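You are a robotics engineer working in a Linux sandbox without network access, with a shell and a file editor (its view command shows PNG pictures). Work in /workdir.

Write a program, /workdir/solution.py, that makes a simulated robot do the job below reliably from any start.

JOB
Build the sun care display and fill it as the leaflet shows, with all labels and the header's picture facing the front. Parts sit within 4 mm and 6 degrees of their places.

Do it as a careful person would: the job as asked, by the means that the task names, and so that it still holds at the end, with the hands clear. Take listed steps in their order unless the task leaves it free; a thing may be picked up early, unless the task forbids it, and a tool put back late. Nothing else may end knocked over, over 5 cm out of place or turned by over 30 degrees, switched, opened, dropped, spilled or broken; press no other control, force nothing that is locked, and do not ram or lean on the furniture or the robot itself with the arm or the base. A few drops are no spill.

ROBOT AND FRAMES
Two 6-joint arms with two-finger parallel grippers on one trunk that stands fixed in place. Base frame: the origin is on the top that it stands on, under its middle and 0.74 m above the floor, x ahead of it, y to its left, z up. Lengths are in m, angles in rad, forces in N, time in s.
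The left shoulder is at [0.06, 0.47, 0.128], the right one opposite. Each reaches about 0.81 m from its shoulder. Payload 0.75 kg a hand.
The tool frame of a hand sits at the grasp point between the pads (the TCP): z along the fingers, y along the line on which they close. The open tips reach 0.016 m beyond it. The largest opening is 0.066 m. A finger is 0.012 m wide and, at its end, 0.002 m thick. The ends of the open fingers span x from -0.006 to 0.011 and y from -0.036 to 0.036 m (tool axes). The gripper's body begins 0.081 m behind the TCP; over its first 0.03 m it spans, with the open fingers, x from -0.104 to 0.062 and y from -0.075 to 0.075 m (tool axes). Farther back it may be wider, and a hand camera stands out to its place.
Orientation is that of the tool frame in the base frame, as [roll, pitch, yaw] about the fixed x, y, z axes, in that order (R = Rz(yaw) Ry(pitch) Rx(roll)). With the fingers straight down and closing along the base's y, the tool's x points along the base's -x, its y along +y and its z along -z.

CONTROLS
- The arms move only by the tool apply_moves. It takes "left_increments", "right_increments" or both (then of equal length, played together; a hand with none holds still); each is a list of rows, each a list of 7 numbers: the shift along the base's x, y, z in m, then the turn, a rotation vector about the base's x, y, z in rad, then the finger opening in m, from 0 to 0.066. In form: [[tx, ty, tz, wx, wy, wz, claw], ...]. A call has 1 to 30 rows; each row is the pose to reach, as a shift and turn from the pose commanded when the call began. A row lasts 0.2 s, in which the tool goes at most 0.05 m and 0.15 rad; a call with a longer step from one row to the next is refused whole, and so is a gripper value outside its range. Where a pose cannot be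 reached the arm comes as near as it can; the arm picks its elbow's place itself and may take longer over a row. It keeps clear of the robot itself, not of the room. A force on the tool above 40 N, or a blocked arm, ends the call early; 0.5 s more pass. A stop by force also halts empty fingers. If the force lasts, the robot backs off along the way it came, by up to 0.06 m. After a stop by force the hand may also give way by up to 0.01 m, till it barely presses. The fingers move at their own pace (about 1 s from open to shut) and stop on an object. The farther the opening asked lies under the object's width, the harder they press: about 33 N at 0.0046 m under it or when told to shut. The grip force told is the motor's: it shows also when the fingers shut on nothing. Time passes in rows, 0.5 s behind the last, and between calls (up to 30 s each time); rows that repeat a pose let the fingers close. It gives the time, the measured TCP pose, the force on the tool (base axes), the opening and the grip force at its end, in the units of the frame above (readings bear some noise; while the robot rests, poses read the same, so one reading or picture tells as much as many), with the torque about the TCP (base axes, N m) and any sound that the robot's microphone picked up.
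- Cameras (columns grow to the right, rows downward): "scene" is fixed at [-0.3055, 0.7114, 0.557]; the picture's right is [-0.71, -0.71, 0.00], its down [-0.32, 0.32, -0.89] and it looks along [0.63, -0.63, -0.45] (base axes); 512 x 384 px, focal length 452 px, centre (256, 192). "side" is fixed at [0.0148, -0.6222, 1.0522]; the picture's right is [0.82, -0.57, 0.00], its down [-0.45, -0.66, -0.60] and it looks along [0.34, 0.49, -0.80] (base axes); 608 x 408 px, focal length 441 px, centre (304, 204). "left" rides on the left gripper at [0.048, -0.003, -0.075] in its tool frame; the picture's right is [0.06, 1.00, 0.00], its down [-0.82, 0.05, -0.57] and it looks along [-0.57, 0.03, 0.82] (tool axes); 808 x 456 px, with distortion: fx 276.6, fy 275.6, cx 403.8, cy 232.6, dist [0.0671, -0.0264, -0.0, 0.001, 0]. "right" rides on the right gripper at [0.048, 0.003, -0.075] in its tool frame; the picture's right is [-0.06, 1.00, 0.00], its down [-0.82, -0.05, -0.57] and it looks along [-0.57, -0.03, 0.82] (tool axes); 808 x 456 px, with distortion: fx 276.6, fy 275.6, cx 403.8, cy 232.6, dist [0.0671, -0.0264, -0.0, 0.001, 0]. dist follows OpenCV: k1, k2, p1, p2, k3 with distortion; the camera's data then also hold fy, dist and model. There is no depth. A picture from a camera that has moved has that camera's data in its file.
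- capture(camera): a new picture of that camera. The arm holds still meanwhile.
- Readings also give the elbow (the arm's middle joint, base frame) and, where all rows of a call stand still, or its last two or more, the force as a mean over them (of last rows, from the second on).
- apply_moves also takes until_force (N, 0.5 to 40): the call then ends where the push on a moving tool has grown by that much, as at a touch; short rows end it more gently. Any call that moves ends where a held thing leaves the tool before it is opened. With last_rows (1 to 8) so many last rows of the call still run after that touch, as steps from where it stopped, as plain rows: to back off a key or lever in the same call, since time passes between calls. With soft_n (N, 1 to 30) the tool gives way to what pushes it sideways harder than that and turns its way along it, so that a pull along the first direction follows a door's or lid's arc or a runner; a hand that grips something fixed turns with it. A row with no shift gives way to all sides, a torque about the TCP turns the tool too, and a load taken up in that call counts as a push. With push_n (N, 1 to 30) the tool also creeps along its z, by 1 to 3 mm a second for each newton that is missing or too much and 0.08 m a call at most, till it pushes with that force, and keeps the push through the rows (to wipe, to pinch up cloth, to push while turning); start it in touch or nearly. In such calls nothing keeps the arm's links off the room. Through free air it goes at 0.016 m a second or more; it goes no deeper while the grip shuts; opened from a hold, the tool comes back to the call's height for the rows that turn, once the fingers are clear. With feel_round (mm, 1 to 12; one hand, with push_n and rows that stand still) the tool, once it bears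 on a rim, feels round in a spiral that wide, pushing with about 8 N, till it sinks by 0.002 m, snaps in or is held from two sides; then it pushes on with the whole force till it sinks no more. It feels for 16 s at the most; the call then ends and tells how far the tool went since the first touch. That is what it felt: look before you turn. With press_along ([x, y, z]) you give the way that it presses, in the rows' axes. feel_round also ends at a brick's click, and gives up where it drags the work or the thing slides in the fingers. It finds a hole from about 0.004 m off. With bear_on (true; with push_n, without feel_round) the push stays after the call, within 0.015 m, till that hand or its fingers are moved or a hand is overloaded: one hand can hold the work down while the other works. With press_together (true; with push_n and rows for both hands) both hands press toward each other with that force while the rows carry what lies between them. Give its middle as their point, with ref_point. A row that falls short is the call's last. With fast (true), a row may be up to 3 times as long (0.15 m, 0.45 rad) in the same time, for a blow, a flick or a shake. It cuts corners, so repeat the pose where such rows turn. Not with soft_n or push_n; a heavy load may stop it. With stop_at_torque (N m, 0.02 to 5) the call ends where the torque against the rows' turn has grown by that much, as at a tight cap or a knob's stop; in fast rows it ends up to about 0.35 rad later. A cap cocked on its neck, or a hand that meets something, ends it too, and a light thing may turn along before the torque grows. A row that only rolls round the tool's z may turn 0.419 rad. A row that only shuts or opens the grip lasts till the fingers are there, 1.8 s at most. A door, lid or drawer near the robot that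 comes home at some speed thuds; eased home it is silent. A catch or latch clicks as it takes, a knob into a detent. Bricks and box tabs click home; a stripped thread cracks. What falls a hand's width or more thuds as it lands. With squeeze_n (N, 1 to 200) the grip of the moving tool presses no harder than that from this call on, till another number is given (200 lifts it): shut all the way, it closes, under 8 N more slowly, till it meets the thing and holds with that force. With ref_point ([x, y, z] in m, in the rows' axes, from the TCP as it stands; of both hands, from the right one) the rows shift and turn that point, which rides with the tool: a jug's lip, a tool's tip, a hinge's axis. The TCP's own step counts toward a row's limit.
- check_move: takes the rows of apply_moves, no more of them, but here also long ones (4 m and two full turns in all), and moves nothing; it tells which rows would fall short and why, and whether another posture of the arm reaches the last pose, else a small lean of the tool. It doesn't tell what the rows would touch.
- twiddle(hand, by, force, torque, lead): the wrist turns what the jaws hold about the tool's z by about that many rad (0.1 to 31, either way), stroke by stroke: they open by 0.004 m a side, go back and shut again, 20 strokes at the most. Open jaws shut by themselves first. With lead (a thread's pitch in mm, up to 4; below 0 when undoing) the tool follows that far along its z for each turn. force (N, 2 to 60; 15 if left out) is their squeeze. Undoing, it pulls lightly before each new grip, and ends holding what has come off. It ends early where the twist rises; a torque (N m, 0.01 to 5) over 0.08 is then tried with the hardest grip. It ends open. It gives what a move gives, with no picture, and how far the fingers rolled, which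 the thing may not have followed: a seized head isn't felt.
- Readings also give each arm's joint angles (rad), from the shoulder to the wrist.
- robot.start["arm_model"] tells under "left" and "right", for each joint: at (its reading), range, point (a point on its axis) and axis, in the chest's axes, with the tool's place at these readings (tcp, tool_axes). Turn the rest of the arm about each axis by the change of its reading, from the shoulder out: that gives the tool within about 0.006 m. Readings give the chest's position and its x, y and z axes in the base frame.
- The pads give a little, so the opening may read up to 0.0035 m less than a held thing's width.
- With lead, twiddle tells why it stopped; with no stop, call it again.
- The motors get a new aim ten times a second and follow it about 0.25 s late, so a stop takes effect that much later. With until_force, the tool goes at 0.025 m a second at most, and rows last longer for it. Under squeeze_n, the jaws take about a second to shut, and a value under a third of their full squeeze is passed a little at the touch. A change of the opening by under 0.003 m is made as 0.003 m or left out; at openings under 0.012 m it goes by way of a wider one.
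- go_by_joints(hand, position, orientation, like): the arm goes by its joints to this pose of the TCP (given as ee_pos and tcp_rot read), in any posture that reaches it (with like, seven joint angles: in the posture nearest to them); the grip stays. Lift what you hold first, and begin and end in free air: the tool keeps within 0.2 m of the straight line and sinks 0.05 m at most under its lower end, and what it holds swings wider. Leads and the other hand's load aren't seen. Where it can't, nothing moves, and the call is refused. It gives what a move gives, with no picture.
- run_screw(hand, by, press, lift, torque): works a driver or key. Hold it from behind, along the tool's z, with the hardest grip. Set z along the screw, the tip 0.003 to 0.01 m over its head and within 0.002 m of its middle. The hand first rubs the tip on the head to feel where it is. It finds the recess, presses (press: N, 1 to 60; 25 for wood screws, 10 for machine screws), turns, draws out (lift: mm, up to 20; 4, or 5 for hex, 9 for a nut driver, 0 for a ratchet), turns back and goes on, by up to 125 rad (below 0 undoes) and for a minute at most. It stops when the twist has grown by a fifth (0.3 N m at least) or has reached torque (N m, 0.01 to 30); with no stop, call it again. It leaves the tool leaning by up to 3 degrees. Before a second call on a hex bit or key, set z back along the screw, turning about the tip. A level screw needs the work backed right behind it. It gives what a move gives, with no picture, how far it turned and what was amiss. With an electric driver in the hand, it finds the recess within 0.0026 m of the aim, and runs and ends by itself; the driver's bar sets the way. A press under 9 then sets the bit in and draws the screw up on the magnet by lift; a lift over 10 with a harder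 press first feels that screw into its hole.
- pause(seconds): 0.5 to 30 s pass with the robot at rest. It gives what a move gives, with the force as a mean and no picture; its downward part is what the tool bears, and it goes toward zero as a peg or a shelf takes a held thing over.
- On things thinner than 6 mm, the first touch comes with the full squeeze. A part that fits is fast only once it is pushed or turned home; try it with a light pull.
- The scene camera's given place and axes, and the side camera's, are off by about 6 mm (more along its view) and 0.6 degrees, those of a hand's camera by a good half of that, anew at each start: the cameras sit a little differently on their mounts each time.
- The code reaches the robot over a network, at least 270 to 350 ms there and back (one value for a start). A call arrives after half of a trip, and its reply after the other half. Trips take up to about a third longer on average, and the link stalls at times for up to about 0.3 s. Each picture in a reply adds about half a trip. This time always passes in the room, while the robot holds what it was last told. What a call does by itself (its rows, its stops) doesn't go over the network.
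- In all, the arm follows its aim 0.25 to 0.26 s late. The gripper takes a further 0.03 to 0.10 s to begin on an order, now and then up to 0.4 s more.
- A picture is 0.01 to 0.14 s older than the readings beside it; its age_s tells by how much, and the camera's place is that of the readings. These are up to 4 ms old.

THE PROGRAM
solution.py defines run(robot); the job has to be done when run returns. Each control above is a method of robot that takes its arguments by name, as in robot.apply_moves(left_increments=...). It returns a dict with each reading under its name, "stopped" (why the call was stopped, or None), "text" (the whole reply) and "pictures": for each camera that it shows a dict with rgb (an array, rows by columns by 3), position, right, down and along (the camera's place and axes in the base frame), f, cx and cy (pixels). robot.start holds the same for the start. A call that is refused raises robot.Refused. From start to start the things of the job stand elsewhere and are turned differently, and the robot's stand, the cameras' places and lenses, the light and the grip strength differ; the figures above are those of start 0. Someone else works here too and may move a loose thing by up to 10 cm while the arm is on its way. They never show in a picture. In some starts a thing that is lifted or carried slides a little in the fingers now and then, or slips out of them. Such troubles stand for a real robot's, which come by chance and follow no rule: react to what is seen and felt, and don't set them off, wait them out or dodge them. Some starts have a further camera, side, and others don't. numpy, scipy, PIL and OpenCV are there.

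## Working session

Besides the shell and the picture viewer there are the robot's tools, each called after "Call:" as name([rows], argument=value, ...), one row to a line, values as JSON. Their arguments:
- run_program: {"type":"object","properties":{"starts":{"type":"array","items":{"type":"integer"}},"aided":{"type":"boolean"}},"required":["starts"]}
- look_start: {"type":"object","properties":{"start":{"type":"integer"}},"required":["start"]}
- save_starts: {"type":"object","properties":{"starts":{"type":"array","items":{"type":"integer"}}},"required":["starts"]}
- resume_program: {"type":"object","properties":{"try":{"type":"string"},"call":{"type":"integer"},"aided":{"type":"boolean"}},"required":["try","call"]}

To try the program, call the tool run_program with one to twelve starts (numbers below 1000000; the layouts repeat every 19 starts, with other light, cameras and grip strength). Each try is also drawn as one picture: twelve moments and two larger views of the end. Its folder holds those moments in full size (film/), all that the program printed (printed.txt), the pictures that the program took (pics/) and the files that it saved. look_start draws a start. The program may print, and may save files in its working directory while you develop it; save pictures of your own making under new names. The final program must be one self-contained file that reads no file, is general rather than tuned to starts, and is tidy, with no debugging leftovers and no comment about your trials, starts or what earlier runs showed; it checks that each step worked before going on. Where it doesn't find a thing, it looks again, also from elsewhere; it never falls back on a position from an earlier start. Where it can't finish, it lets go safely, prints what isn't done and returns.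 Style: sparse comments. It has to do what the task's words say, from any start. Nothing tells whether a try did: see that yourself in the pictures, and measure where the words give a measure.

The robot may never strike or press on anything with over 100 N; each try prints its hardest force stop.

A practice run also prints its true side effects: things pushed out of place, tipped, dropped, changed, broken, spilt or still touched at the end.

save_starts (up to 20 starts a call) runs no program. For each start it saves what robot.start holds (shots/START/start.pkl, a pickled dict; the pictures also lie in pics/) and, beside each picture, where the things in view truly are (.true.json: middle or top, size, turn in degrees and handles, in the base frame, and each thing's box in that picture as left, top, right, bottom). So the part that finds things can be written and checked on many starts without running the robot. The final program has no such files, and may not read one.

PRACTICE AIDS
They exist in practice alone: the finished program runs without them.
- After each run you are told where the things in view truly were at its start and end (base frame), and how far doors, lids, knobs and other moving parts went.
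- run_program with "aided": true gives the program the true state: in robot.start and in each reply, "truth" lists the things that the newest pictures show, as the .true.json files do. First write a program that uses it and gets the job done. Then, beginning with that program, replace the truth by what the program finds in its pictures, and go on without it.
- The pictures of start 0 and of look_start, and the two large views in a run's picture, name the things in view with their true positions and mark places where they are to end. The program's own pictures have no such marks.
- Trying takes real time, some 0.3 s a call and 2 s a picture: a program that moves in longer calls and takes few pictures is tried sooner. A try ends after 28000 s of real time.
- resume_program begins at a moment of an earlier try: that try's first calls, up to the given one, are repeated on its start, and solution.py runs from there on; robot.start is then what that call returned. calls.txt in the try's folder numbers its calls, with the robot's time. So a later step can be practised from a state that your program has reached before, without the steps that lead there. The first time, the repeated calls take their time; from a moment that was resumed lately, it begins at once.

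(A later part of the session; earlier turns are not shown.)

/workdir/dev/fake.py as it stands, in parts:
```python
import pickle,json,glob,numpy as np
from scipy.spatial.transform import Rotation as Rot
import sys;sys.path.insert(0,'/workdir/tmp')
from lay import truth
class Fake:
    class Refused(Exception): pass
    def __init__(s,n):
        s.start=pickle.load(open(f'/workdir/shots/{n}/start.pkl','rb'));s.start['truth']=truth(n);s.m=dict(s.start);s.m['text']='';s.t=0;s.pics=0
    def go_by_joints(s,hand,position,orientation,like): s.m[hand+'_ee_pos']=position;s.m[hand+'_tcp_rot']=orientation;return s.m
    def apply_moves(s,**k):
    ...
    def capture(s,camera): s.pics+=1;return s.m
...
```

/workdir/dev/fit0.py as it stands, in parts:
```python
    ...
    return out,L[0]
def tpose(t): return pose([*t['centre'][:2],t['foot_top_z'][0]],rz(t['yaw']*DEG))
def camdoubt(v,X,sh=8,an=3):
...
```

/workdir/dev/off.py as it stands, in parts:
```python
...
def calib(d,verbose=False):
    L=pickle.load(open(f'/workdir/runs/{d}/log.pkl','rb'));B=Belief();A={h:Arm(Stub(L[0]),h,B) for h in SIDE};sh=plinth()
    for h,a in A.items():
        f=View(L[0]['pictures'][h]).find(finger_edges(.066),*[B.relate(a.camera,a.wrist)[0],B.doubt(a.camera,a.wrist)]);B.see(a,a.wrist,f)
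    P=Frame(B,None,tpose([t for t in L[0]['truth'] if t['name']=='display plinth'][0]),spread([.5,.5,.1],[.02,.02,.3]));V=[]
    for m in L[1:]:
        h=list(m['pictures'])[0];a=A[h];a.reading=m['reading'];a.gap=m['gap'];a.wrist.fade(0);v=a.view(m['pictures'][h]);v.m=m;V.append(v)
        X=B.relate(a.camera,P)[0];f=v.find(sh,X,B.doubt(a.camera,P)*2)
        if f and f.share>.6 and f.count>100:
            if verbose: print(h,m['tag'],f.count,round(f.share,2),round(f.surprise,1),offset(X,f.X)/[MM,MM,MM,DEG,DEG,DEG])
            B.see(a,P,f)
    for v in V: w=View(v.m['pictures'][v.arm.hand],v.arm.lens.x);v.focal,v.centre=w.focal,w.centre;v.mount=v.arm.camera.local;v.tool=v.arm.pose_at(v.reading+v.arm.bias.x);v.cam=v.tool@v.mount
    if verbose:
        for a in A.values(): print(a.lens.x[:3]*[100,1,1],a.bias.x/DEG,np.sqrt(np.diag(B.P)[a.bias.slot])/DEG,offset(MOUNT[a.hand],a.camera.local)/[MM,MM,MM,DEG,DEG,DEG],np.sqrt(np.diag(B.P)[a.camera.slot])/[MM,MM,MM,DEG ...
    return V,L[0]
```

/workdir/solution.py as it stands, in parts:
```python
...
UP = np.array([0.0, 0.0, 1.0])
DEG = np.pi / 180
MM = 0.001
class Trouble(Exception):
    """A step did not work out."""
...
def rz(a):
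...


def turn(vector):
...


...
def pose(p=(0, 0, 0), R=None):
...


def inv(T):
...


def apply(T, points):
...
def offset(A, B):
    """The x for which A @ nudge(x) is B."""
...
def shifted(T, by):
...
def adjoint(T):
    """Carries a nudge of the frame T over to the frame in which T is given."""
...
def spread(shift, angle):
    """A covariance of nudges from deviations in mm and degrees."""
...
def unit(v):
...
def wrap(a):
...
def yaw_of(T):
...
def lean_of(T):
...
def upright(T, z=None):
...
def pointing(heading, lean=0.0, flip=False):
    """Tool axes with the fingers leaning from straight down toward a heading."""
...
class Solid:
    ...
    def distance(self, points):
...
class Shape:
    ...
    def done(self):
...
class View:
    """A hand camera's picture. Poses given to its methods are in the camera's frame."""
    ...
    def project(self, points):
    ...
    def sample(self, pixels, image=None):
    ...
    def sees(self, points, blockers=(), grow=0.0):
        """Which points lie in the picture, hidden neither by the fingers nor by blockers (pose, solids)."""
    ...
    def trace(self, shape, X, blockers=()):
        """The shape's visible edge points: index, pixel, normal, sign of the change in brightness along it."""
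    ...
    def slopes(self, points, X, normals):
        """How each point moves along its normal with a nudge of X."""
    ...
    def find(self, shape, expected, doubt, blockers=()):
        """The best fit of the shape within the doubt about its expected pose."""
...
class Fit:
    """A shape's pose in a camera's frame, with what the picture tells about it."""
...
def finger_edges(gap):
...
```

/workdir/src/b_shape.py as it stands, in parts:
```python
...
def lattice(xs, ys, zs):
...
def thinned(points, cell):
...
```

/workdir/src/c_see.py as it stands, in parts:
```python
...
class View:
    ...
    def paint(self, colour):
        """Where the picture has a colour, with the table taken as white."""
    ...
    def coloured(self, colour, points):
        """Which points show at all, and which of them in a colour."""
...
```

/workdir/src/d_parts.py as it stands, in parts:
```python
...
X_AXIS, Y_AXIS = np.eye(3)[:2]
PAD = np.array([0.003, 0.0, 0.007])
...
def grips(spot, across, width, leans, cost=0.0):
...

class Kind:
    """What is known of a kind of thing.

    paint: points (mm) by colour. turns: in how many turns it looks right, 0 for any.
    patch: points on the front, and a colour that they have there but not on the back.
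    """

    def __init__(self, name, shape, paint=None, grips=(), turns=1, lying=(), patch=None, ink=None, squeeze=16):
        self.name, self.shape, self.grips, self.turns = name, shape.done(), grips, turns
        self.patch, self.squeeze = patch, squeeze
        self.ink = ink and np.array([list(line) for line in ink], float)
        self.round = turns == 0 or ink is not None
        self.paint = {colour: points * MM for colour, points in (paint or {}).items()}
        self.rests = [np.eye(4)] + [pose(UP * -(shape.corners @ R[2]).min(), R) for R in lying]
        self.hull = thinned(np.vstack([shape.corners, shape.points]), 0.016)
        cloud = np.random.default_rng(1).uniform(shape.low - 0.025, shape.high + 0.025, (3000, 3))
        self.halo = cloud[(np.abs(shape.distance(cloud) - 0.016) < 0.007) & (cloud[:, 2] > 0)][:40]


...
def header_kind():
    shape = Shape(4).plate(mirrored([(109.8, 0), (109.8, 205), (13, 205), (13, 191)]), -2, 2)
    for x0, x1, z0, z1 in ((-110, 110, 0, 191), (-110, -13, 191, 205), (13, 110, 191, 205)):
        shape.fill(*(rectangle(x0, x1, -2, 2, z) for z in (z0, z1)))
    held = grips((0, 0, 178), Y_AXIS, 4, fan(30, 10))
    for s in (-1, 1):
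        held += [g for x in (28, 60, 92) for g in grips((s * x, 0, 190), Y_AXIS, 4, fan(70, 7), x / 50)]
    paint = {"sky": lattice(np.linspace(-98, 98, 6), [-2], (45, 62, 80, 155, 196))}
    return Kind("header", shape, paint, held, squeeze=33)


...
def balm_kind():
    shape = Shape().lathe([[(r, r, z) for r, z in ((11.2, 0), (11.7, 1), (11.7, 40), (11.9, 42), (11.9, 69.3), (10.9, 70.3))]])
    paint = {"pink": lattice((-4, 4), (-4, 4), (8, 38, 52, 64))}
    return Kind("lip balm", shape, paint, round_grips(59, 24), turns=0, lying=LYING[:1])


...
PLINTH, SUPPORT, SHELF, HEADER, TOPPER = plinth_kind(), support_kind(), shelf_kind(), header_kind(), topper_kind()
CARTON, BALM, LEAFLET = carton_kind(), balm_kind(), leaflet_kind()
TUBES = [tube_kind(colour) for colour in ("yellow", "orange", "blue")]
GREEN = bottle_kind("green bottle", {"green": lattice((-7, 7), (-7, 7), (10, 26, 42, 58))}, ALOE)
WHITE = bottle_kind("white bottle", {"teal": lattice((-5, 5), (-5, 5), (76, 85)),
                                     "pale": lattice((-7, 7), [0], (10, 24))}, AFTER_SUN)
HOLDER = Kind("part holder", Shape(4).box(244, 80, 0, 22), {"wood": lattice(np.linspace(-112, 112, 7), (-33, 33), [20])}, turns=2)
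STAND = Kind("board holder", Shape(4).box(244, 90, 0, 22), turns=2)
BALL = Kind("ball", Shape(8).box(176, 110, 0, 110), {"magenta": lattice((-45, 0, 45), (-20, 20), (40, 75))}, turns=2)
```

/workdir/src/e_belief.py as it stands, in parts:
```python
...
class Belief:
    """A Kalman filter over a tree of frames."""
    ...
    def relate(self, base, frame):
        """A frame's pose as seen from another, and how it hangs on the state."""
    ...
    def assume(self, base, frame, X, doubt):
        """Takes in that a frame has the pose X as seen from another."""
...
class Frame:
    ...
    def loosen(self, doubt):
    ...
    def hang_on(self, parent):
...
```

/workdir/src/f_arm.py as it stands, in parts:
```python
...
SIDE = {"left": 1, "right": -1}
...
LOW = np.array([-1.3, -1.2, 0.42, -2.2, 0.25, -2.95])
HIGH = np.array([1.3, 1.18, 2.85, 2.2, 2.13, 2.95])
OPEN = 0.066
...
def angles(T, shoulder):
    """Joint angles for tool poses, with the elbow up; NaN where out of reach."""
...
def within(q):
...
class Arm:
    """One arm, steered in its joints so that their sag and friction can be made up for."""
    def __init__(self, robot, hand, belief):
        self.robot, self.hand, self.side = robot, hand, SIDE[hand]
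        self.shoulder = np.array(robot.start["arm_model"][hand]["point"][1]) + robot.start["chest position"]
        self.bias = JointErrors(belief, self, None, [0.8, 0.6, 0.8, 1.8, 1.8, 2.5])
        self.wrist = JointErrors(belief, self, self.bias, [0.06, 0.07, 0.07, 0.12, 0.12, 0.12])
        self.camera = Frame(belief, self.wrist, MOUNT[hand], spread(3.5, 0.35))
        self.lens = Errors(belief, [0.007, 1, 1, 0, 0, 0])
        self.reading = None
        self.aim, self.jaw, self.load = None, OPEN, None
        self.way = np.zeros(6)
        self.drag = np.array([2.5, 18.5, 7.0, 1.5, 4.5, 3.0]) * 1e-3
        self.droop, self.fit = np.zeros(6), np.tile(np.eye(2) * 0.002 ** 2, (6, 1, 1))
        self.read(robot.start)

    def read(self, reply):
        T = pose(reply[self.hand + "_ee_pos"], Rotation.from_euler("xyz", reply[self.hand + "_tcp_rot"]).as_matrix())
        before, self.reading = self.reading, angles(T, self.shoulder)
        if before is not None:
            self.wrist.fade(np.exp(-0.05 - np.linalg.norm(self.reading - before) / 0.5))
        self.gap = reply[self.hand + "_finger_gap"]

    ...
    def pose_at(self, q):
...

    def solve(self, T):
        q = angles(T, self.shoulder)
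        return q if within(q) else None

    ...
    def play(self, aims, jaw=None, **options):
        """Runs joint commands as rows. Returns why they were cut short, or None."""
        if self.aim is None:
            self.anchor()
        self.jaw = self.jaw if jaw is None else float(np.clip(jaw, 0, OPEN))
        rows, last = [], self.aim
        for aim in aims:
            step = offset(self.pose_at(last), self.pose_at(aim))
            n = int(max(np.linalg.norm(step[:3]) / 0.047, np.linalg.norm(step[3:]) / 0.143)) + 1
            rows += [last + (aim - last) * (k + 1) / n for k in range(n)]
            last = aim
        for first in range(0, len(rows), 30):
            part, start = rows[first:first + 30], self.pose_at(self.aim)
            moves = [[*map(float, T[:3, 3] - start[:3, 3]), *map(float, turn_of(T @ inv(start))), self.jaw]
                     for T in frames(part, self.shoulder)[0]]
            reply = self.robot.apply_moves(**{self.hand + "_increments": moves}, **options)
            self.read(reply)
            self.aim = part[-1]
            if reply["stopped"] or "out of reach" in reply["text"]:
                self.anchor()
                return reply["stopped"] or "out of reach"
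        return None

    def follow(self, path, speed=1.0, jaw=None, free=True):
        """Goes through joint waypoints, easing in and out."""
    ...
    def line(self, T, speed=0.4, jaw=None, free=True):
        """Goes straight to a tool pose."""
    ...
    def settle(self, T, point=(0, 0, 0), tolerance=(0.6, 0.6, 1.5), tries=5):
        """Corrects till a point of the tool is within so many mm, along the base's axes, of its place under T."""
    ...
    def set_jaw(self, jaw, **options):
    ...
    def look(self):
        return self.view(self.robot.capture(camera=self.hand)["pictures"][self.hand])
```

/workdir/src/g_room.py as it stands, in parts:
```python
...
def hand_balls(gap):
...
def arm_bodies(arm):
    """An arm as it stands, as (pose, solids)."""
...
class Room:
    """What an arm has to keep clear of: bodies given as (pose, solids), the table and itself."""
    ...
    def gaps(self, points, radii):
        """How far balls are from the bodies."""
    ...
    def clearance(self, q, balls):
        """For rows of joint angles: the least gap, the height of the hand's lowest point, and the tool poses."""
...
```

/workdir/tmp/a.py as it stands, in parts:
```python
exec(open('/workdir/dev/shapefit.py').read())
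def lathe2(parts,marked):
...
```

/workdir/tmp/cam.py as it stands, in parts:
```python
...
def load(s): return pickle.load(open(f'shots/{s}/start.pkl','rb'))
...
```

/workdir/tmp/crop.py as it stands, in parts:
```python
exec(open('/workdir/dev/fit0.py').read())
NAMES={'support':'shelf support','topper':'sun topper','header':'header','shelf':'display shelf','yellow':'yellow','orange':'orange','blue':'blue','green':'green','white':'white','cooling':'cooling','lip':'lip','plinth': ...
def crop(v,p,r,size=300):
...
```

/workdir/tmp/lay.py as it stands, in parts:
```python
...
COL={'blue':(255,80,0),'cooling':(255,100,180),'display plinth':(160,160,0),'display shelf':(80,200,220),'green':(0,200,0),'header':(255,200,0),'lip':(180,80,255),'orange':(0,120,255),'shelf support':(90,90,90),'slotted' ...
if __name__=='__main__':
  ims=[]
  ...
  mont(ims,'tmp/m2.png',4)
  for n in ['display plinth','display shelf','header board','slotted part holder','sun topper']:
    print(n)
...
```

```bash
cd /workdir && python3 - <<'E'
s=open('src/d_parts.py').read()
s=s.replace('''        cloud = np.random.default_rng(1).uniform(shape.low - 0.025, shape.high + 0.025, (3000, 3))
''','''        size = shape.high - shape.low
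        rim = 0.025 * (size > 0.15 * size.max())
        cloud = np.random.default_rng(1).uniform(shape.low - rim, shape.high + rim, (3000, 3))
''')
s=s.replace('''class Kind:
''','''class Kind:
''').replace('''patch=None, ink=None, squeeze=16):
        self.name, self.shape, self.grips, self.turns = name, shape.done(), grips, turns
''','''patch=None, ink=None, squeeze=16, sunk=0):
        self.name, self.shape, self.turns = name, shape.done(), turns
        self.grips = np.array([g.G for g in grips]).reshape(-1, 4, 4)
        self.widths, self.costs = np.array([g.width for g in grips]), np.array([g.cost for g in grips])
''').replace("self.rests = [np.eye(4)] +","self.rests = [pose(UP * sunk * MM)] +").replace("held, squeeze=33)","held, squeeze=33, sunk=6)")
s=s.replace("sunk","foot")
open('src/d_parts.py','w').write(s)
E
cat > src/h_eyes.py <<'E'
# ---------------------------------------------------------------- finding things

ON_TABLE = spread([3, 3, 0.15], [0.08, 0.08, 4])
BUMPED = spread([2, 2, 0], [0, 0, 2])
IN_SLOT = spread([0.8, 0.8, 0.4], [1.5, 0.6, 1.0])
PARK = np.array([-0.35, -0.35, 1.45, 0, 1.9, 0])
# waist angle, distance from the shoulder, heading and lean, for the right arm
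SURVEY = [(62, 0.40, 35, 12), (68, 0.36, 95, 5), (45, 0.44, 20, 10), (50, 0.20, 60, 0), (66, 0.24, 135, 0),
          (15, 0.34, 0, 0), (10, 0.17, 10, 0), (-15, 0.30, 50, 0)]


class Thing(Frame):
    def __init__(self, belief, kind):
        super().__init__(belief)
        self.kind, self.known, self.faced = kind, False, True
        self.depth, self.tried = 0.0, []

    @property
    def middle(self):
        return apply(self.T, self.kind.shape.middle)


class Cell:
    """The arms, the things on the table, and the means to see them."""

    def __init__(self, robot):
        self.belief, self.things = Belief(), []
        self.arms = self.left, self.right = [Arm(robot, hand, self.belief) for hand in SIDE]
        self.rng = np.random.default_rng(0)
        self.plinth = self.add(PLINTH)
        for arm in self.arms:
            arm.sample = arm.view(robot.start["pictures"][arm.hand])

    def add(self, kind):
        self.things.append(Thing(self.belief, kind))
        return self.things[-1]

    def other(self, arm):
        return self.right if arm is self.left else self.left

    def bodies(self, without=(), arm=None):
        """Everything solid as (pose, solids); with an arm given, the other arm too."""
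        bodies = [(t.T, t.kind.shape.solids) for t in self.things if t.known and t not in without]
        bodies += [(np.eye(4), FIXED)] + [(pose(a.shoulder * [1, 1, 0]), FEET) for a in self.arms]
        return bodies + (arm_bodies(self.other(arm)) if arm else [])

    def blockers(self, camera, bodies):
        back = inv(camera)
        return [(back @ T, solids) for T, solids in bodies]

    # ---- moving about

    def go(self, arm, q):
        if q is None:
            raise Trouble("a pose is out of reach")
        balls, up = hand_balls(arm.gap), None
        if arm.load:
            hull = apply(arm.load.local, arm.load.kind.hull)
            balls, up = np.vstack([balls, np.c_[hull, np.full(len(hull), MM)]]), arm.load.local[:3, 2]
        route = Room(arm, self.bodies([arm.load], arm)).route(q, balls, up)
        if route is None:
            raise Trouble("there is no clear way")
        stopped = arm.follow(route[0][1:], route[1][1:] * (0.75 if arm.load else 1.0))
        if stopped:
            raise Trouble("the arm stopped: " + stopped)

    def park(self, arm):
        q = PARK * [-arm.side, 1, 1, 1, 1, 1]
        if np.abs(arm.q - q).max() > 0.1:
            self.go(arm, q)

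    def viewpoint(self, arm, thing, base=None, keys=None, wish=None):
        """The joint angles from which a picture tells most about a thing's key points, relative to a base."""
        shape, T, mount = thing.kind.shape, thing.T, arm.camera.local
        if keys is None:
            keys = shape.corners * ([0, 0, 1] if thing.kind.round else 1)
        centre, size = apply(T, (keys.min(0) + keys.max(0)) / 2), np.linalg.norm(np.ptp(keys, axis=0))
        n = 2500
        heading, lean, aim = (self.rng.uniform(a, b, n) * DEG for a, b in ((0, 360), (0, 62), (12, 36)))
        R = Rotation.from_euler("yz", np.c_[np.pi - lean, heading]).as_matrix()
        ray = R[:, :, 2] * np.cos(aim)[:, None] - R[:, :, 0] * np.sin(aim)[:, None]
        tools = np.tile(np.eye(4), (n, 1, 1))
        tools[:, :3, :3] = R
        tools[:, :3, 3] = centre - ray * (0.11 + 0.2 * size + 0.25 * self.rng.random((n, 1)) ** 2) - R @ mount[:3, 3]
        q = angles(tools, arm.shoulder)
        q = q[within(q)]
        if not len(q):
            return None
        gap, low, tools = Room(arm, self.bodies((), arm)).clearance(q, hand_balls(OPEN))
        eyes = (tools @ mount)[:, :3, 3]
        merit = -0.12 * np.abs(q - arm.q).sum(1) - 5 * np.maximum(TRAVEL - low, 0) - 20 * np.maximum(0.04 - gap, 0)
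        if wish:
            merit += wish(eyes)
        rough = merit - np.log(np.linalg.norm(eyes - centre, axis=1)) + self.rng.normal(0, 0.5, len(q))
        order = [k for k in np.argsort(-rough) if gap[k] > 0.022 and low[k] > 0.04][:36]
        doubt = self.belief.doubt(base, thing) + spread(0.3, 0.2)
        lever = np.vstack([np.c_[np.eye(3), np.cross(p, np.eye(3))] * [[1], [1], [0.6]] for p in keys])
        watched = [(t, self.bodies([t], arm)) for t in (thing, base) if t]
        best = None, -np.inf
        for k in order:
            camera, infos = tools[k] @ mount, [0.0, 0.0]
            for j, (t, bodies) in enumerate(watched):
                X = inv(camera) @ t.T
                index, _, normals, _ = arm.sample.trace(t.kind.shape, X, self.blockers(camera, bodies))
                if len(index) < 35:
                    break
                J = arm.sample.slopes(t.kind.shape.points[index], X, normals) @ adjoint(inv(t.T) @ T)
                infos[j] = J.T @ J * min(1.0, 40 / len(J)) * 2
            if np.ndim(infos[0]):
                shake = np.linalg.inv(np.linalg.inv(spread(0.8, 0.2)) + infos[1])
                info = np.linalg.solve(np.eye(6) + infos[0] @ shake, infos[0])
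                left = np.linalg.solve(np.eye(6) + doubt @ info, doubt)
                value = merit[k] - np.log(np.trace(lever @ left @ lever.T))
                if value > best[1]:
                    best = q[k], value
        return best[0]

    def look(self, arm, *things):
        """Takes a picture and follows the things in it. Returns it, and what became of each."""
        view = arm.look()
        if arm.load is None and arm.gap > OPEN - 0.003:
            arm.sample = view
        return view, [self.track(view, thing) for thing in things]

    # ---- reading pictures

    def fit(self, view, kind, X, doubt, blockers):
        """A trustworthy fit, False if the thing is not there, None if the picture cannot tell."""
        if len(view.trace(kind.shape, X, blockers)[0]) < 30:
            return None
        fit = view.find(kind.shape, X, doubt, blockers)
        if not fit or fit.count < 20 or fit.surprise > 18 or fit.share < (0.6 if kind.paint else 0.5):
            return False
        for colour, points in list(kind.paint.items())[:1]:
            points = apply(fit.X, points)
            shown, right = view.coloured(colour, points[view.sees(points, blockers)])
            edge_on = kind is HEADER and unit(inv(fit.X)[:3, 3] - kind.shape.middle)[1] > -0.3
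            if shown.sum() > 3 and right.sum() < 0.4 * shown.sum() and not edge_on:
                return False
        return fit

    def track(self, view, thing):
        camera = view.arm.camera
        X, doubt = self.belief.relate(camera, thing)[0], self.belief.doubt(camera, thing)
        blockers = self.blockers(camera.T, self.bodies([thing], view.arm))
        fit = self.fit(view, thing.kind, X, 2 * doubt + spread(0.3, 0.15), blockers)
        if not fit:
            return fit
        self.belief.see(view.arm, thing, fit)
        if thing.kind.ink is not None:
            self.read_label(view, thing, fit.X, blockers)
        elif not thing.faced:
            self.read_patch(view, thing, fit.X, blockers)
        return True

    def read_patch(self, view, thing, X, blockers):
        """Tells a flat thing's front from its back."""
        colour, points = thing.kind.patch
        facing = -unit(inv(X)[:3, 3] - thing.kind.shape.middle)[1]
        points = apply(X, points * MM * [1, np.sign(facing), 1])
        shown, right = view.coloured(colour, points[view.sees(points, blockers, 2 * MM)])
        if abs(facing) > 0.45 and shown.sum() >= 0.7 * len(points) and not 0.25 < right.sum() / shown.sum() < 0.55:
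            if (right.sum() > 0.4 * shown.sum()) != (facing > 0):
                thing.put(thing.parent, thing.local @ pose(R=rz(np.pi)), self.belief.doubt(thing.parent, thing))
            thing.faced = True

    def read_label(self, view, thing, X, blockers):
        """Finds how a bottle is turned from its lettering."""
        around, z = np.meshgrid(np.arange(360) * DEG, np.arange(56, 31, -1.0))
        normals = np.stack([np.sin(around), -np.cos(around), 0 * z], -1)
        points, eye = (normals * 16.9 + UP * z[..., None]) * MM, inv(X)[:3, 3]
        shown = view.sees(apply(X, points.reshape(-1, 3)), blockers, MM).reshape(z.shape).all(0)
        weight = np.clip(((unit(eye - points) * normals).sum(2)[12] - 0.25) * 2.5, 0, 1) * shown
        grey = view.sample(view.project(apply(X, points)))[..., :2].mean(2)
        ink = 1 - grey / (grey[[0, 1, -1]].mean(0) + 1)
        ink = np.array([ink[a:b].mean(0) for a, b in ((3, 7), (7, 12), (14, 18), (18, 23))])
        model = np.array([np.interp(np.arange(-54, 55), np.arange(-40, 41, 2), line, 0, 0) for line in thing.kind.ink])
        window = (np.arange(360)[:, None] + np.arange(-54, 55)) % 360
        w, seen = weight[window][:, None], ink[:, window].transpose(1, 0, 2)
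        seen, model = (v - (v * w).sum((1, 2), keepdims=True) / (4 * w.sum(2, keepdims=True) + 1e-9) for v in (seen, model[None]))
        power = (w * model ** 2).sum((1, 2))
        agree = (w * seen * model).sum((1, 2))
        match = agree / np.sqrt(power * (w * seen ** 2).sum((1, 2)) + 1e-9)
        cover = weight[window][:, 20:-20].mean(1)
        match[(cover < 0.6) | (agree < 0.012 * power)] = 0
        k = match.argmax()
        thing.tried.append(apply(thing.T, eye))
        if match[k] > 0.68:
            turned = wrap(k * DEG)
            if not thing.faced or abs(turned) > 15 * DEG:
                thing.put(thing.parent, thing.local @ pose(R=rz(turned)), spread(1, [0.2, 0.2, 20]) if thing.parent is None
                          else spread(1.5, [2, 2, 20]))
            self.belief.assume(view.arm.camera, thing, X @ pose(R=rz(turned)), spread(50, [50, 50, 1.2 / cover[k] ** 2]))
            thing.faced = True

    def guesses(self, kind, views, rests):
        """The poses on the table that best explain a kind's colours in the pictures, with their scores."""
        eyes = [(view, inv(view.arm.camera_at(view.reading))) for view in views]
        main = next(iter(kind.paint))

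        def poses(x):
            T = np.tile(np.eye(4), (len(x), 1, 1))
            T[:, :3, :3], T[:, :2, 3] = Rotation.from_rotvec(x[:, 2:3] * UP).as_matrix(), x[:, :2]
            return T @ np.array(rests)[x[:, 3].astype(int)]

        def score(x):
            T, total = poses(x), 0
            for view, back in eyes:
                X, value = back @ T, 0
                for colour, points in [*kind.paint.items(), (None, kind.halo)]:
                    shown, right = view.coloured(colour or main, points @ X[:, :3, :3].transpose(0, 2, 1) + X[:, None, :3, 3])
                    value = value + ((right.mean(1) - 0.5 * shown.mean(1)) / len(kind.paint) if colour else -0.4 * right.mean(1))
                total = total + np.maximum(value, -0.15)
            return total

        seeds, grid = [], lattice(np.arange(-0.08, 0.8, 0.008), np.arange(-0.75, 0.72, 0.008), [0])
        for k, rest in enumerate(rests):
            for anchor in apply(rest, self.rng.permutation(kind.paint[main])[:3]):
                votes = [view.coloured(main, apply(back, grid + anchor * UP)) for view, back in eyes]
                votes = np.maximum(sum(1.3 * right - 0.3 * shown for shown, right in votes), 0) ** 2
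                if votes.any():
                    spot = grid[self.rng.choice(len(grid), 900, p=votes / votes.sum())]
                    yaw = self.rng.uniform(-np.pi, np.pi, 900)
                    spot -= Rotation.from_rotvec(yaw[:, None] * UP).apply(anchor)
                    seeds.append(np.c_[spot[:, :2], yaw, np.full(900, k)])
        if not seeds:
            return []
        x, room = np.vstack(seeds), Room(self.right, self.bodies())
        for size in (1, 0.6, 0.35, 0.2, 0):
            middles = poses(x) @ np.r_[kind.shape.middle, 1]
            value, best = score(x) - 9 * (room.gaps(middles[:, :3], 0) < 0), []
            for k in np.argsort(-value)[:600]:
                if len(best) < 6 and all(np.linalg.norm(middles[k] - middles[b]) > 0.03 or x[k, 3] != x[b, 3] or
                                         not kind.round and abs(wrap(x[k, 2] - x[b, 2])) > 0.6 for b in best):
                    best.append(k)
            value, x = value[best], x[best]
            if size:
                x = np.vstack([x, np.repeat(x, 70, 0) + self.rng.normal(size=(70 * len(x), 4)) * size * [0.014, 0.014, 0.25, 0]])
        return [(v, T) for v, T in zip(value, poses(x)) if v > 0.12]

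    def search(self, thing, views, lying=False):
        """Looks for a thing anywhere on the table in these pictures."""
        kind, thing.known, best = thing.kind, False, (0, None)
        for value, T in self.guesses(kind, views, kind.rests if lying else kind.rests[:1])[:5]:
            A, fits = adjoint(pose(R=T[:3, :3].T)), []
            doubt = A @ (spread([6, 6, 1], [0.4, 0.4, 8]) if lean_of(T) < 0.1 else spread([7, 7, 3], [6, 6, 8])) @ A.T
            if kind is HEADER:
                doubt += spread(0, [2, 0, 0])
            cameras = [view.arm.camera_at(view.reading) for view in views]
            for k in np.argsort([np.linalg.norm(camera[:3, 3] - T[:3, 3]) for camera in cameras]):
                X = inv(cameras[k]) @ T
                shake = self.belief.doubt(views[k].arm.camera, self.plinth) if kind is not PLINTH else spread(10, 2.5)
                shake = adjoint(inv(T) @ self.plinth.T) @ shake @ adjoint(inv(T) @ self.plinth.T).T if kind is not PLINTH else shake
                fit = self.fit(views[k], kind, X, doubt + 2 * shake, self.blockers(cameras[k], self.bodies()))
                if fit is not None:
                    fits.append((fit.merit, cameras[k] @ fit.X) if fit else (0, T))
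                if len(fits) == 3:
                    break
            merit, found = max(fits, key=lambda f: f[0], default=(0, T))
            total = value + 2 * sum(f[0] for f in fits)
            if (merit > 0 or not len(kind.grips) and kind is not PLINTH) and total > best[0]:
                best = total, found, T
        if best[1] is None:
            return False
        _, found, T = best
        if lean_of(T) < 0.1:
            thing.put(None, upright(found, T[2, 3]), ON_TABLE + spread(0, [2 * (kind is HEADER), 0, 0]))
        else:
            thing.put(None, found, spread(3, 5))
        thing.known, thing.tried, thing.faced = True, [], kind.patch is None and kind.ink is None
        return True

    # ---- getting to know the table

    def survey_pose(self, arm, waist, reach, heading, lean):
        way = rz(-arm.side * waist * DEG) @ X_AXIS
        return arm.solve(pose(arm.shoulder * [1, 1, 0] + way * reach + UP * 0.31, pointing(-arm.side * heading * DEG, lean * DEG)))

    def survey(self, arm, stations):
        """Pictures from high up; the plinth in them shows how far off the arm's readings are."""
        views = []
        for station in stations:
            q = self.survey_pose(arm, *station)
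            if q is not None:
                self.go(arm, q)
                views.append(self.look(arm)[0])
                if not self.plinth.known and self.search(self.plinth, views[-1:]):
                    self.plinth.loosen(spread([20, 20, 0], [0, 0, 4]))
                if self.plinth.known:
                    self.track(views[-1], self.plinth)
        return views

    def random_stations(self, n):
        return self.rng.uniform([-20, 0.18, -30, 0], [70, 0.48, 140, 20], (n, 4))

    def calibrate(self, arm):
        """Finds the camera's seat from the fingertips."""
        for _ in range(3):
            view = View(arm.robot.capture(camera=arm.hand)["pictures"][arm.hand], arm.lens.x)
            X, doubt = self.belief.relate(arm.camera, arm.wrist)[0], self.belief.doubt(arm.camera, arm.wrist)
            fit = view.find(finger_edges(arm.gap), X, doubt)
            if fit and fit.share > 0.6:
                self.belief.see(arm, arm.wrist, fit)
                return
            self.go(arm, self.survey_pose(arm, 20, 0.3, self.rng.uniform(0, 60), 0))
        raise Trouble("the fingertips do not show")

    def relocate(self, thing, arm, views=()):
        """Finds a thing that is not where it was, from near its last place and then from farther off."""
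        near, views, thing.known = thing.middle, list(views), False
        for attempt in range(10):
            if views and self.search(thing, views[-4:], lying=True) and np.linalg.norm(thing.middle - near) < 0.16 + 0.1 * attempt:
                return
            thing.known = False
            for _ in range(200):
                heading = self.rng.uniform(-np.pi, np.pi)
                spot = near * [1, 1, 0] + self.rng.normal(0, 0.02 + 0.015 * attempt, 3) * [1, 1, 0] - rz(heading) @ X_AXIS * 0.07
                q = arm.solve(pose(spot + UP * self.rng.uniform(0.2, 0.31), pointing(heading, self.rng.uniform(0, 0.5))))
                if q is not None and Room(arm, self.bodies((), arm)).clearance(q, hand_balls(OPEN))[0][0] > 0.04:
                    self.go(arm, q)
                    views.append(self.look(arm)[0])
                    break
        raise Trouble(f"the {thing.kind.name} is nowhere to be seen")


E
cat > src/i_job.py <<'E'
# ---------------------------------------------------------------- handling things

BACK = 0.06
HOVER = 0.014
SLACK = 0.007


class Seat:
    """Where a thing belongs: on which other, in what pose, and how deep it goes in."""

    def __init__(self, thing, parent, place, depth, yaw=0.0):
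        self.thing, self.parent, self.depth = thing, parent, depth * MM
        self.local = pose(np.array(place) * MM, rz(yaw * DEG))

    def variants(self):
        n = self.thing.kind.turns or 24
        return [self.local @ pose(R=rz(2 * np.pi * k / n)) for k in range(n)]

    def error(self):
        """The thing's offset from the nearest pose that counts as right."""
        now = inv(self.parent.T) @ self.thing.T
        if self.thing.kind.turns == 0:
            return offset(self.local @ pose(R=rz(yaw_of(now))), now)
        return min((offset(local, now) for local in self.variants()), key=lambda x: abs(x[5]))


def backed_off(tools, distance):
    out = np.array(tools)
    out[..., :3, 3] += unit(0.5 * UP - out[..., :3, 2]) * distance
    return out


class Job(Cell):
    def __init__(self, robot):
        super().__init__(robot)
        add, plinth = self.add, self.plinth
        self.holder, self.stand, self.header, self.topper, self.shelf = (add(k) for k in (HOLDER, STAND, HEADER, TOPPER, SHELF))
        self.supports = add(SUPPORT), add(SUPPORT)
        self.scenery = add(LEAFLET), add(BALL)
        self.seats = [Seat(support, plinth, (x, 28, 12), 14, 90) for support, x in zip(self.supports, (118, -118))]
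        self.seats += [Seat(self.shelf, plinth, (0, 28, 66), 17), Seat(self.header, plinth, (0, 70, 8), 18),
                       Seat(self.topper, self.header, (0, 0, 175), 30)]
        self.seats += [Seat(add(kind), self.shelf, (x, 0, 4), 10) for kind, x in ((GREEN, -72), (CARTON, 0), (WHITE, 72))]
        self.seats += [Seat(add(kind), plinth, (x, -44, 14), 12) for kind, x in zip(TUBES + [BALM] * 2, (-62, 0, 62, -122, 122))]
        self.done = []

    # ---- taking stock

    def stock_holder(self, views):
        """Finds the part holder, and which way round it stands from the topper in it."""
        if not self.search(self.holder, views):
            return False
        votes = []
        for flip in (0, np.pi):
            points = apply(self.holder.T @ pose(R=rz(flip)) @ pose([0.065, 0, 0.014]), TOPPER.paint["gold"])
            votes.append(sum(view.coloured("gold", apply(inv(view.arm.camera_at(view.reading)), points))[1].sum() for view in views))
        self.holder.local = self.holder.local @ pose(R=rz(np.pi * (votes[1] > votes[0])))
        for thing, x, z, yaw in ((self.supports[0], -90, 8, 90), (self.supports[1], -30, 8, 90), (self.topper, 65, 14, 0)):
            thing.put(self.holder, pose(np.array([x, 0, z]) * MM, rz(yaw * DEG)), IN_SLOT)
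            thing.known, thing.depth = True, (22 - z) * MM
        return True

    def search(self, thing, views, lying=False):
        found = super().search(thing, views, lying)
        if found and thing is self.header:
            self.stand.put(None, upright(thing.T, 0), ON_TABLE)
            self.stand.known, thing.depth = True, 16 * MM
        return found

    def take_stock(self):
        views = []
        for arm in self.arms:
            arm.line(shifted(arm.tool, [-0.02, 0, 0.31 - arm.tool[2, 3]]))
            arm.set_jaw(OPEN)
        for arm in self.arms:
            self.go(arm, self.survey_pose(arm, 0, 0.3, 0, 0))
            self.calibrate(arm)
        for arm, stations in ((self.left, SURVEY[:4] + SURVEY[5:6]), (self.right, SURVEY)):
            views += self.survey(arm, stations)
            self.park(arm)
        loose = [seat.thing for seat in self.seats[5:]]
        for attempt in range(4):
            if self.plinth.known:
                for thing in (self.header, *self.scenery, self.shelf, *loose):
                    if not thing.known:
                        self.search(thing, views)
                if not self.holder.known:
                    self.stock_holder(views)
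            missing = [t for t in (self.plinth, self.holder, self.header, self.shelf, *loose) if not t.known]
            if not missing:
                return
            arm = self.left if missing[0] in (self.holder, self.header) else self.right
            views += self.survey(arm, self.random_stations(4))
            self.park(arm)
        raise Trouble("not found: " + ", ".join(t.kind.name for t in missing))

    def inspect(self, arm, thing):
        """Looks at a thing from near by until its place and its front are known."""
        def wish(eyes):
            ways = unit(apply(inv(thing.T), eyes) - thing.kind.shape.middle)
            if thing.faced:
                return 0 * ways[:, 0]
            if thing.kind.patch:
                return 4 * np.minimum(np.abs(ways[:, 1]), 0.75)
            fresh = np.ones(len(eyes))
            for eye in thing.tried:
                fresh = np.minimum(fresh, (1 - unit(ways[:, :2]) @ unit(apply(inv(thing.T), eye)[:2])) / 1.3)
            return 5 * fresh + 3 * np.minimum(np.hypot(*ways[:, :2].T), 0.8)

        root = thing.parent if thing.parent is self.holder else thing
        for _ in range(7):
            root.loosen(BUMPED if root.parent is None else 0)
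            self.go(arm, self.viewpoint(arm, thing, wish=wish))
            view, seen = self.look(arm, *dict.fromkeys((root, thing)))
            if seen[-1] and thing.faced:
                return
            if seen[0] is False and not seen[-1]:
                self.relocate(root, arm, [view])
        raise Trouble(f"the {thing.kind.name} cannot be made out")

    # ---- choosing a grip

    def prices(self, arm, thing, places, index, depth, room=None):
        """How awkward each pair of a pose and a grip is for an arm; infinite if it does not work.

        Without a room, only the reach counts.
        """
        kind = thing.kind
        tools = places @ kind.grips[index]
        lifted = [tools + np.pad(UP[:, None] * h, ((0, 1), (3, 0))) for h in (depth / 2 + 0.007, depth + HOVER + 0.006)]
        q = angles(np.stack([tools, *lifted, *(backed_off(tools, BACK * s) for s in (0.3, 0.6, 1))], 1), arm.shoulder)
        ok = within(q).all(1) & (np.ptp(q, axis=1).max(1) < 1)
        q = np.nan_to_num(q)
        tight = np.maximum(1 - np.minimum(q - LOW, HIGH - q).min(1) / [0.05, 0.15, 0.35, 0.2, 0.15, 0.1], 0)
        price = np.where(ok, kind.costs[index] / 2 + (tight ** 2).sum(1) + 0.2 * q[:, 0, 3] ** 2, np.inf)
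        for width in np.unique(kind.widths[index]) if room else ():
            rows = np.flatnonzero(ok & (kind.widths[index] == width))
            if len(rows):
                gap, low, _ = room.clearance(q[rows].reshape(-1, 6), hand_balls(min(width + 2 * SLACK, OPEN)))
                own = kind.shape.distance(BODY[:, :3] @ kind.grips[index[rows], :3, :3].transpose(0, 2, 1)
                                          + kind.grips[index[rows], None, :3, 3]) - BODY[:, 3]
                gap = np.minimum(gap.reshape(len(rows), -1).min(1), own.min(1))
                clear = (gap > 0.003) & (low.reshape(len(rows), -1).min(1) > 0.0005)
                price[rows] += np.where(clear, 4 * np.maximum(1 - gap / 0.016, 0) ** 2, np.inf)
        return price

    def table(self, arm, thing, places, index, depth, room=None):
        """Prices for all of these poses by all of these grips."""
        pairs = np.repeat(places, len(index), 0), np.tile(index, len(places))
        return self.prices(arm, thing, *pairs, depth, room).reshape(len(places), len(index))

    def free_spots(self, thing, rooms):
        spots = lattice(np.arange(0.13, 0.5, 0.03), np.arange(-0.5, 0.35, 0.03), np.arange(12) * np.pi / 6)
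        places = np.array([pose([x, y, 0], rz(yaw)) for x, y, yaw in spots])
        feet = thinned(thing.kind.hull * [1, 1, 0], 0.016) + 0.01 * UP
        gap = rooms[self.right].gaps(feet @ places[:, :3, :3].transpose(0, 2, 1) + places[:, None, :3, 3], 0).min(1)
        return places[gap > 0.02], 2 * (1 - gap[gap > 0.02] / Room.REACH) ** 2

    def plan(self, seat):
        """The arm and grip to use next, and the pose to bring the thing to: in its seat, or first on the table."""
        thing = seat.thing
        rooms = {arm: Room(arm, self.bodies([thing])) for arm in self.arms}
        every, variants = np.arange(len(thing.kind.grips)), np.array(seat.variants())
        picks, best = {}, (np.inf,)
        for arm in self.arms:
            price = self.table(arm, thing, thing.T[None], every, thing.depth, rooms[arm])[0]
            index = np.argsort(price)[:min(np.isfinite(price).sum(), 150 if thing.kind.turns else 40)]
            picks[arm] = index, price[index]
            if len(index):
                total = price[index] + self.table(arm, thing, seat.parent.T @ variants, index, seat.depth, rooms[arm])
                v, g = np.unravel_index(total.argmin(), total.shape)
                if total[v, g] < best[0]:
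                    best = total[v, g], arm, index[g], seat.parent, variants[v]
        if best[0] > 6 and thing.kind not in (SUPPORT, HEADER, TOPPER):
            places, crowd = self.free_spots(thing, rooms)
            ends = {}
            for arm in self.arms:
                price = self.table(arm, thing, seat.parent.T @ variants[:2], every, seat.depth, rooms[arm]).min(0)
                index = np.argsort(price)[:min(np.isfinite(price).sum(), 16)]
                ends[arm] = index, price[index]
            for room in (None, rooms):
                first, second = ({arm: price[:24] + self.table(arm, thing, places, index[:24], 0.0, room and room[arm])
                                  for arm, (index, price) in leg.items() if len(index)} for leg in (picks, ends))
                if not first or not second or not len(places):
                    break
                total = crowd + np.hstack(list(first.values())).min(1) + np.minimum(np.hstack(list(second.values())).min(1), 30)
                keep = np.argsort(total + (0 if room else self.rng.random(len(total))))[:40]
                places, crowd = places[keep], crowd[keep]
                if room and total[keep[0]] + 2 < best[0]:
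                    arm = min(first, key=lambda a: first[a][keep[0]].min())
                    best = total[keep[0]], arm, picks[arm][0][first[arm][keep[0]].argmin()], None, places[0]
        if not np.isfinite(best[0]):
            raise Trouble(f"there is no grip for the {thing.kind.name}")
        return best[1:]

    # ---- picking up

    def pick(self, arm, thing, grip):
        kind, G, width = thing.kind, thing.kind.grips[grip], thing.kind.widths[grip]
        root = thing.parent if thing.parent is self.holder else thing
        planned = thing.T
        self.park(self.other(arm))
        self.go(arm, arm.solve(backed_off(thing.T @ G, BACK)))
        root.loosen(BUMPED if root.parent is None else 0)
        view, seen = self.look(arm, *dict.fromkeys((root, thing)))
        moved = offset(planned, thing.T)
        if seen[-1] is False or np.linalg.norm(moved[:3]) > 0.008 or np.linalg.norm(moved[3:]) > 10 * DEG:
            raise Trouble(f"the {kind.name} is not where it was")
        arm.line(backed_off(thing.T @ G, 0.03), jaw=width + 2 * SLACK)
        arm.settle(backed_off(thing.T @ G, 0.03), PAD, (1.5, 1.5, 2), 2)
        if arm.line(thing.T @ G, 0.2):
            raise Trouble("the fingers met something")
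        if self.look(arm, thing)[1][0] is False:
            arm.line(backed_off(arm.tool, BACK), 0.3)
            raise Trouble(f"the {kind.name} is not between the fingers")
        arm.settle(thing.T @ G, PAD, (0.8, 0.8, 1.0), 3)
        arm.set_jaw(0, squeeze_n=kind.squeeze)
        held = self.belief.relate(arm.wrist, thing)[0]
        spot = apply(held @ G, PAD)
        square = pose(spot * [1, 0, 1], turn(np.cross(held[:3, :3] @ G[:3, 1], Y_AXIS))) @ pose(-spot)
        A = adjoint(inv(square @ held) @ pose(PAD))
        thing.put(arm.wrist, square @ held, A @ spread([1, 0.5, 1], [1.5, 2.5, 2]) @ A.T)
        arm.load = thing
        if not width - 0.006 < arm.gap < width + 0.006 or arm.gap < 0.0003:
            raise Trouble(f"the fingers did not close on the {kind.name}")
        stopped = arm.line(shifted(arm.tool, planned[:3, 2] * (thing.depth + HOVER + 0.005) if thing.depth else UP * 0.02), 0.15, free=False)
        if stopped:
            raise Trouble("lifting stopped: " + stopped)
        thing.depth = 0.0
        self.check_hold(arm)

    def check_hold(self, arm, watcher=None, *also):
        """Sees how a thing lies in the fingers, which it may have slid in."""
        thing = arm.load
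        A = adjoint(inv(thing.local) @ pose(PAD))
        view, seen = self.look(watcher or arm, *also)
        for slide in (spread([0.3, 0.1, 0.4], [0.2, 0.5, 0.2]), spread([4, 0.3, 6], [2, 8, 3])):
            thing.loosen(A @ slide @ A.T)
            found = self.track(view, thing)
            if found is not False:
                break
        return found, seen

    # ---- putting down

    def let_go(self, arm, parent, depth):
        thing, arm.load = arm.load, None
        thing.hang_on(parent)
        thing.depth = depth
        arm.set_jaw(arm.gap + 0.012)
        arm.line(backed_off(arm.tool, BACK), 0.25, free=False)
        arm.set_jaw(OPEN)

    def put_down(self, arm, place):
        thing = arm.load
        self.go(arm, arm.solve(shifted(place, UP * (HOVER + 0.006)) @ inv(thing.local)))
        self.check_hold(arm)
        arm.line(shifted(place, UP * 0.004) @ inv(thing.local), 0.15)
        arm.line(shifted(place, UP * -0.001) @ inv(thing.local), 0.1, free=False)
        self.let_go(arm, None, 0.0)
        thing.put(None, upright(thing.T, 0), ON_TABLE)

    def insert(self, arm, seat, local):
        thing, parent, watcher = seat.thing, seat.parent, self.other(arm)
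        shape = thing.kind.shape
        keys = shape.corners[shape.corners[:, 2] < 0.003] * ([0, 0, 1] if thing.kind.round else 1)
        keys = np.vstack([keys, keys + 0.03 * UP])
        around = [parent] if parent is self.plinth else [self.plinth, parent]

        def tool(height):
            return parent.T @ local @ pose(UP * (seat.depth + height)) @ inv(thing.local)

        def miss():
            return apply(inv(parent.T @ local) @ thing.T, keys[:len(keys) // 2].mean(0)) - seat.depth * UP

        def measure(*arms):
            return [self.check_hold(arm, a, *around)[0] for a in arms]

        self.go(arm, arm.solve(tool(HOVER)))
        self.plinth.loosen(BUMPED / 4)
        measure(arm)
        for attempt in range(3):
            self.go(watcher, self.viewpoint(watcher, thing, parent, keys))
            if measure(watcher)[0] and np.sqrt(np.diag(self.belief.doubt(parent, thing))[:2].max()) < 0.45 * MM:
                break
        tip = thing.local[:3, 3]
        arm.line(tool(0.008), 0.15)
        for attempt in range(4):
            arm.settle(tool(0.003), tip, (0.6, 0.6, 1.2), 3)
            measure(arm, watcher)
            arm.settle(tool(0.003), thing.local[:3, 3], (0.6, 0.6, 1.5), 4)
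            arm.line(tool(-0.006), 0.06, free=False)
            measure(watcher, arm)
            if miss()[2] < -0.0035:
                break
            arm.line(tool(0.006), 0.1, free=False)
        else:
            raise Trouble(f"the {thing.kind.name} does not go in")
        for push in (0.002, 0.005, 0.010):
            arm.line(tool(-seat.depth - push), 0.08, free=False)
            measure(watcher, arm)
            if miss()[2] + seat.depth < 0.001:
                break
        self.let_go(arm, parent, seat.depth)
        thing.loosen(IN_SLOT)
        self.look(watcher, *around, thing)
        self.look(arm, *around, thing)

    def seated(self, seat):
        x = seat.error()
        return seat.thing.parent is seat.parent and np.hypot(*x[:2]) < 0.003 and abs(x[2]) < 0.002 and np.abs(x[3:]).max() < 4 * DEG

    def install(self, seat):
        thing = seat.thing
        for attempt in range(6):
            near = self.left if thing.middle[1] > 0.1 or thing.kind in (SUPPORT, HEADER, TOPPER) else self.right
            self.park(self.other(near))
            self.inspect(near, thing)
            arm, grip, parent, local = self.plan(seat)
            self.pick(arm, thing, grip)
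            if parent is None:
                self.put_down(arm, local)
                continue
            self.insert(arm, seat, local)
            if self.seated(seat):
                return
            break

    def work(self):
        self.take_stock()
        for seat in self.seats:
            self.install(seat)
            self.done.append(seat)
        for arm in self.arms:
            self.park(arm)


def run(robot):
    Job(robot).work()
E
python3 - <<'E'
s=open('/workdir/src/f_arm.py').read()
s=s.replace('''    def solve(self, T):''','''    def camera_at(self, reading):
        return self.pose_at(reading + self.bias.x) @ self.camera.local

    def solve(self, T):''')
s=s.replace("        self.reading = None\n","        self.reading, self.sample = None, None\n")
open('/workdir/src/f_arm.py','w').write(s)
E
cat > build.sh <<'E'
#!/bin/sh
cd /workdir; cat src/*.py "$@" > solution.py
E
chmod +x build.sh
cat > dev/dry.py <<'E'
"""kinematic dry run with perfect perception"""
import sys,glob,time,traceback
for f in sorted(glob.glob('/workdir/src/*.py')): exec(compile(open(f).read(),f,'exec'))
sys.path.insert(0,'/workdir/dev')
from fake import Fake,truth
np.set_printoptions(precision=2,suppress=True,linewidth=200)
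NAME={'plinth':'display plinth','part holder':'slotted part','header':'header','shelf':'display shelf','carton':'cooling','lip balm':'lip'}
class F(Fake):
    def apply_moves(s,**k):
        m=super().apply_moves(**k);m['stopped']=None
        for h in SIDE:
            if h+'_increments' in k and k[h+'_increments'][-1][6]==0: m[h+'_finger_gap']=s.width
        return m
Arm.command=lambda s,q,way:q-s.error
class Dry(Job):
    def __init__(s,r):
        super().__init__(r);s.r=r;s.tr=list(r.start['truth']);s.log=[]
        for a in s.arms: a.look=lambda a=a:(setattr(r,'pics',r.pics+1),a.view(r.start['pictures'][a.hand]))[1]
    def calibrate(s,a): s.belief.assume(a.camera,a.wrist,s.belief.relate(a.camera,a.wrist)[0],spread(.3,.2))
    def search(s,thing,views,lying=False):
        k=thing.kind;c=s.plinth.T[:3,3]
        if k is LEAFLET: T=pose([c[0]+.22,c[1]-.35,0],rz(-np.pi/2))
        elif k is BALL: T=pose([c[0]+.295,c[1]+.46,0],rz(-np.pi/2))
        else:
            t=[t for t in s.tr if t['name'].startswith(NAME.get(k.name,k.name.split()[0]))][0];s.tr.remove(t);T=pose([*t['centre'][:2],t['foot_top_z'][0]],rz(t['yaw']*DEG))
        thing.put(None,T,ON_TABLE);thing.known=True
        if k is HEADER: s.stand.put(None,upright(T,0),ON_TABLE);s.stand.known=True;thing.depth=.016
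        return True
    def stock_holder(s,views): return super().stock_holder([])
    def fit(s,view,kind,X,doubt,bl):
        i,px,n,sg=view.trace(kind.shape,X,bl)
        if len(i)<30: return None
        J=np.c_[view.slopes(kind.shape.points[i],X,n),((px-view.centre)*n).sum(1),n]
        return Fit(X,J.T@J*min(1,40/len(i))*3,np.zeros(9),np.ones(len(i),bool),0)
    def read_label(s,*a): pass
    def plan(s,seat):
        t=time.time();o=super().plan(seat);arm,g,p,l=o;k=seat.thing.kind;s.r.width=k.widths[g];G=k.grips[g]
        pr=[s.prices(arm,seat.thing,T[None],np.array([g]),d,Room(arm,s.bodies([seat.thing])))[0] for T,d in((seat.thing.T,seat.thing.depth),(p.T@l if p else l,seat.depth if p else 0))]
        s.log.append(f"{k.name[:5]}:{arm.hand[0].upper()}{'*' if p is None else ''} w{k.widths[g]*1e3:.0f} x{apply(G,PAD)[0]*1e3:.0f} l{np.degrees(np.arccos(-G[2,2])):.0f}{'o' if G[2,0]>.01 else ''} {sum(pr):.1f}");return o
if __name__=='__main__':
  for n in map(int,sys.argv[1:]):
    r=F(n);j=Dry(r);t=time.time()
    try:
        j.take_stock()
        for seat in j.seats:
            try: j.install(seat)
            except Trouble as e:
                j.log.append(f'!!{seat.thing.kind.name}: {e} '+'/'.join(f.name for f in traceback.extract_tb(e.__traceback__)[1:]))
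                for a in j.arms: a.load=None;a.jaw=OPEN;a.follow([PARK*[-a.side,1,1,1,1,1]])
                seat.thing.put(seat.parent,seat.local,IN_SLOT)
    except Exception: traceback.print_exc()
    print(n,f'sim {r.t:.0f}s pics {r.pics} cpu {time.time()-t:.0f}s |',' | '.join(j.log),flush=True)
E
export OMP_NUM_THREADS=1 OPENBLAS_NUM_THREADS=1; time python3 dev/dry.py 8
```

```text
8 sim 664s pics 192 cpu 24s | suppo:L w56 x0 l36 0.9 | suppo:L w6 x0 l0 0.0 | shelf:R w56 x0 l7 0.0 | heade:L w4 x-28 l35 1.4 | toppe:L w12 x0 l42 1.4 | green:R w24 x0 l36 0.5 | carto:R w60 x0 l10 1.7 | white:R w24 x0 l12 0.1 | yello:R w4 x0 l10 0.0 | !!orange tube: there is no grip for the orange tube install/plan/plan | blue :R w4 x0 l0 0.0 | lip b:R* w24 x0 l0 0.0 | lip b:L w24 x0 l24 0.2 | lip b:R w24 x0 l36 0.6
real	0m25.086s
user	0m24.051s
sys	0m0.820s
```

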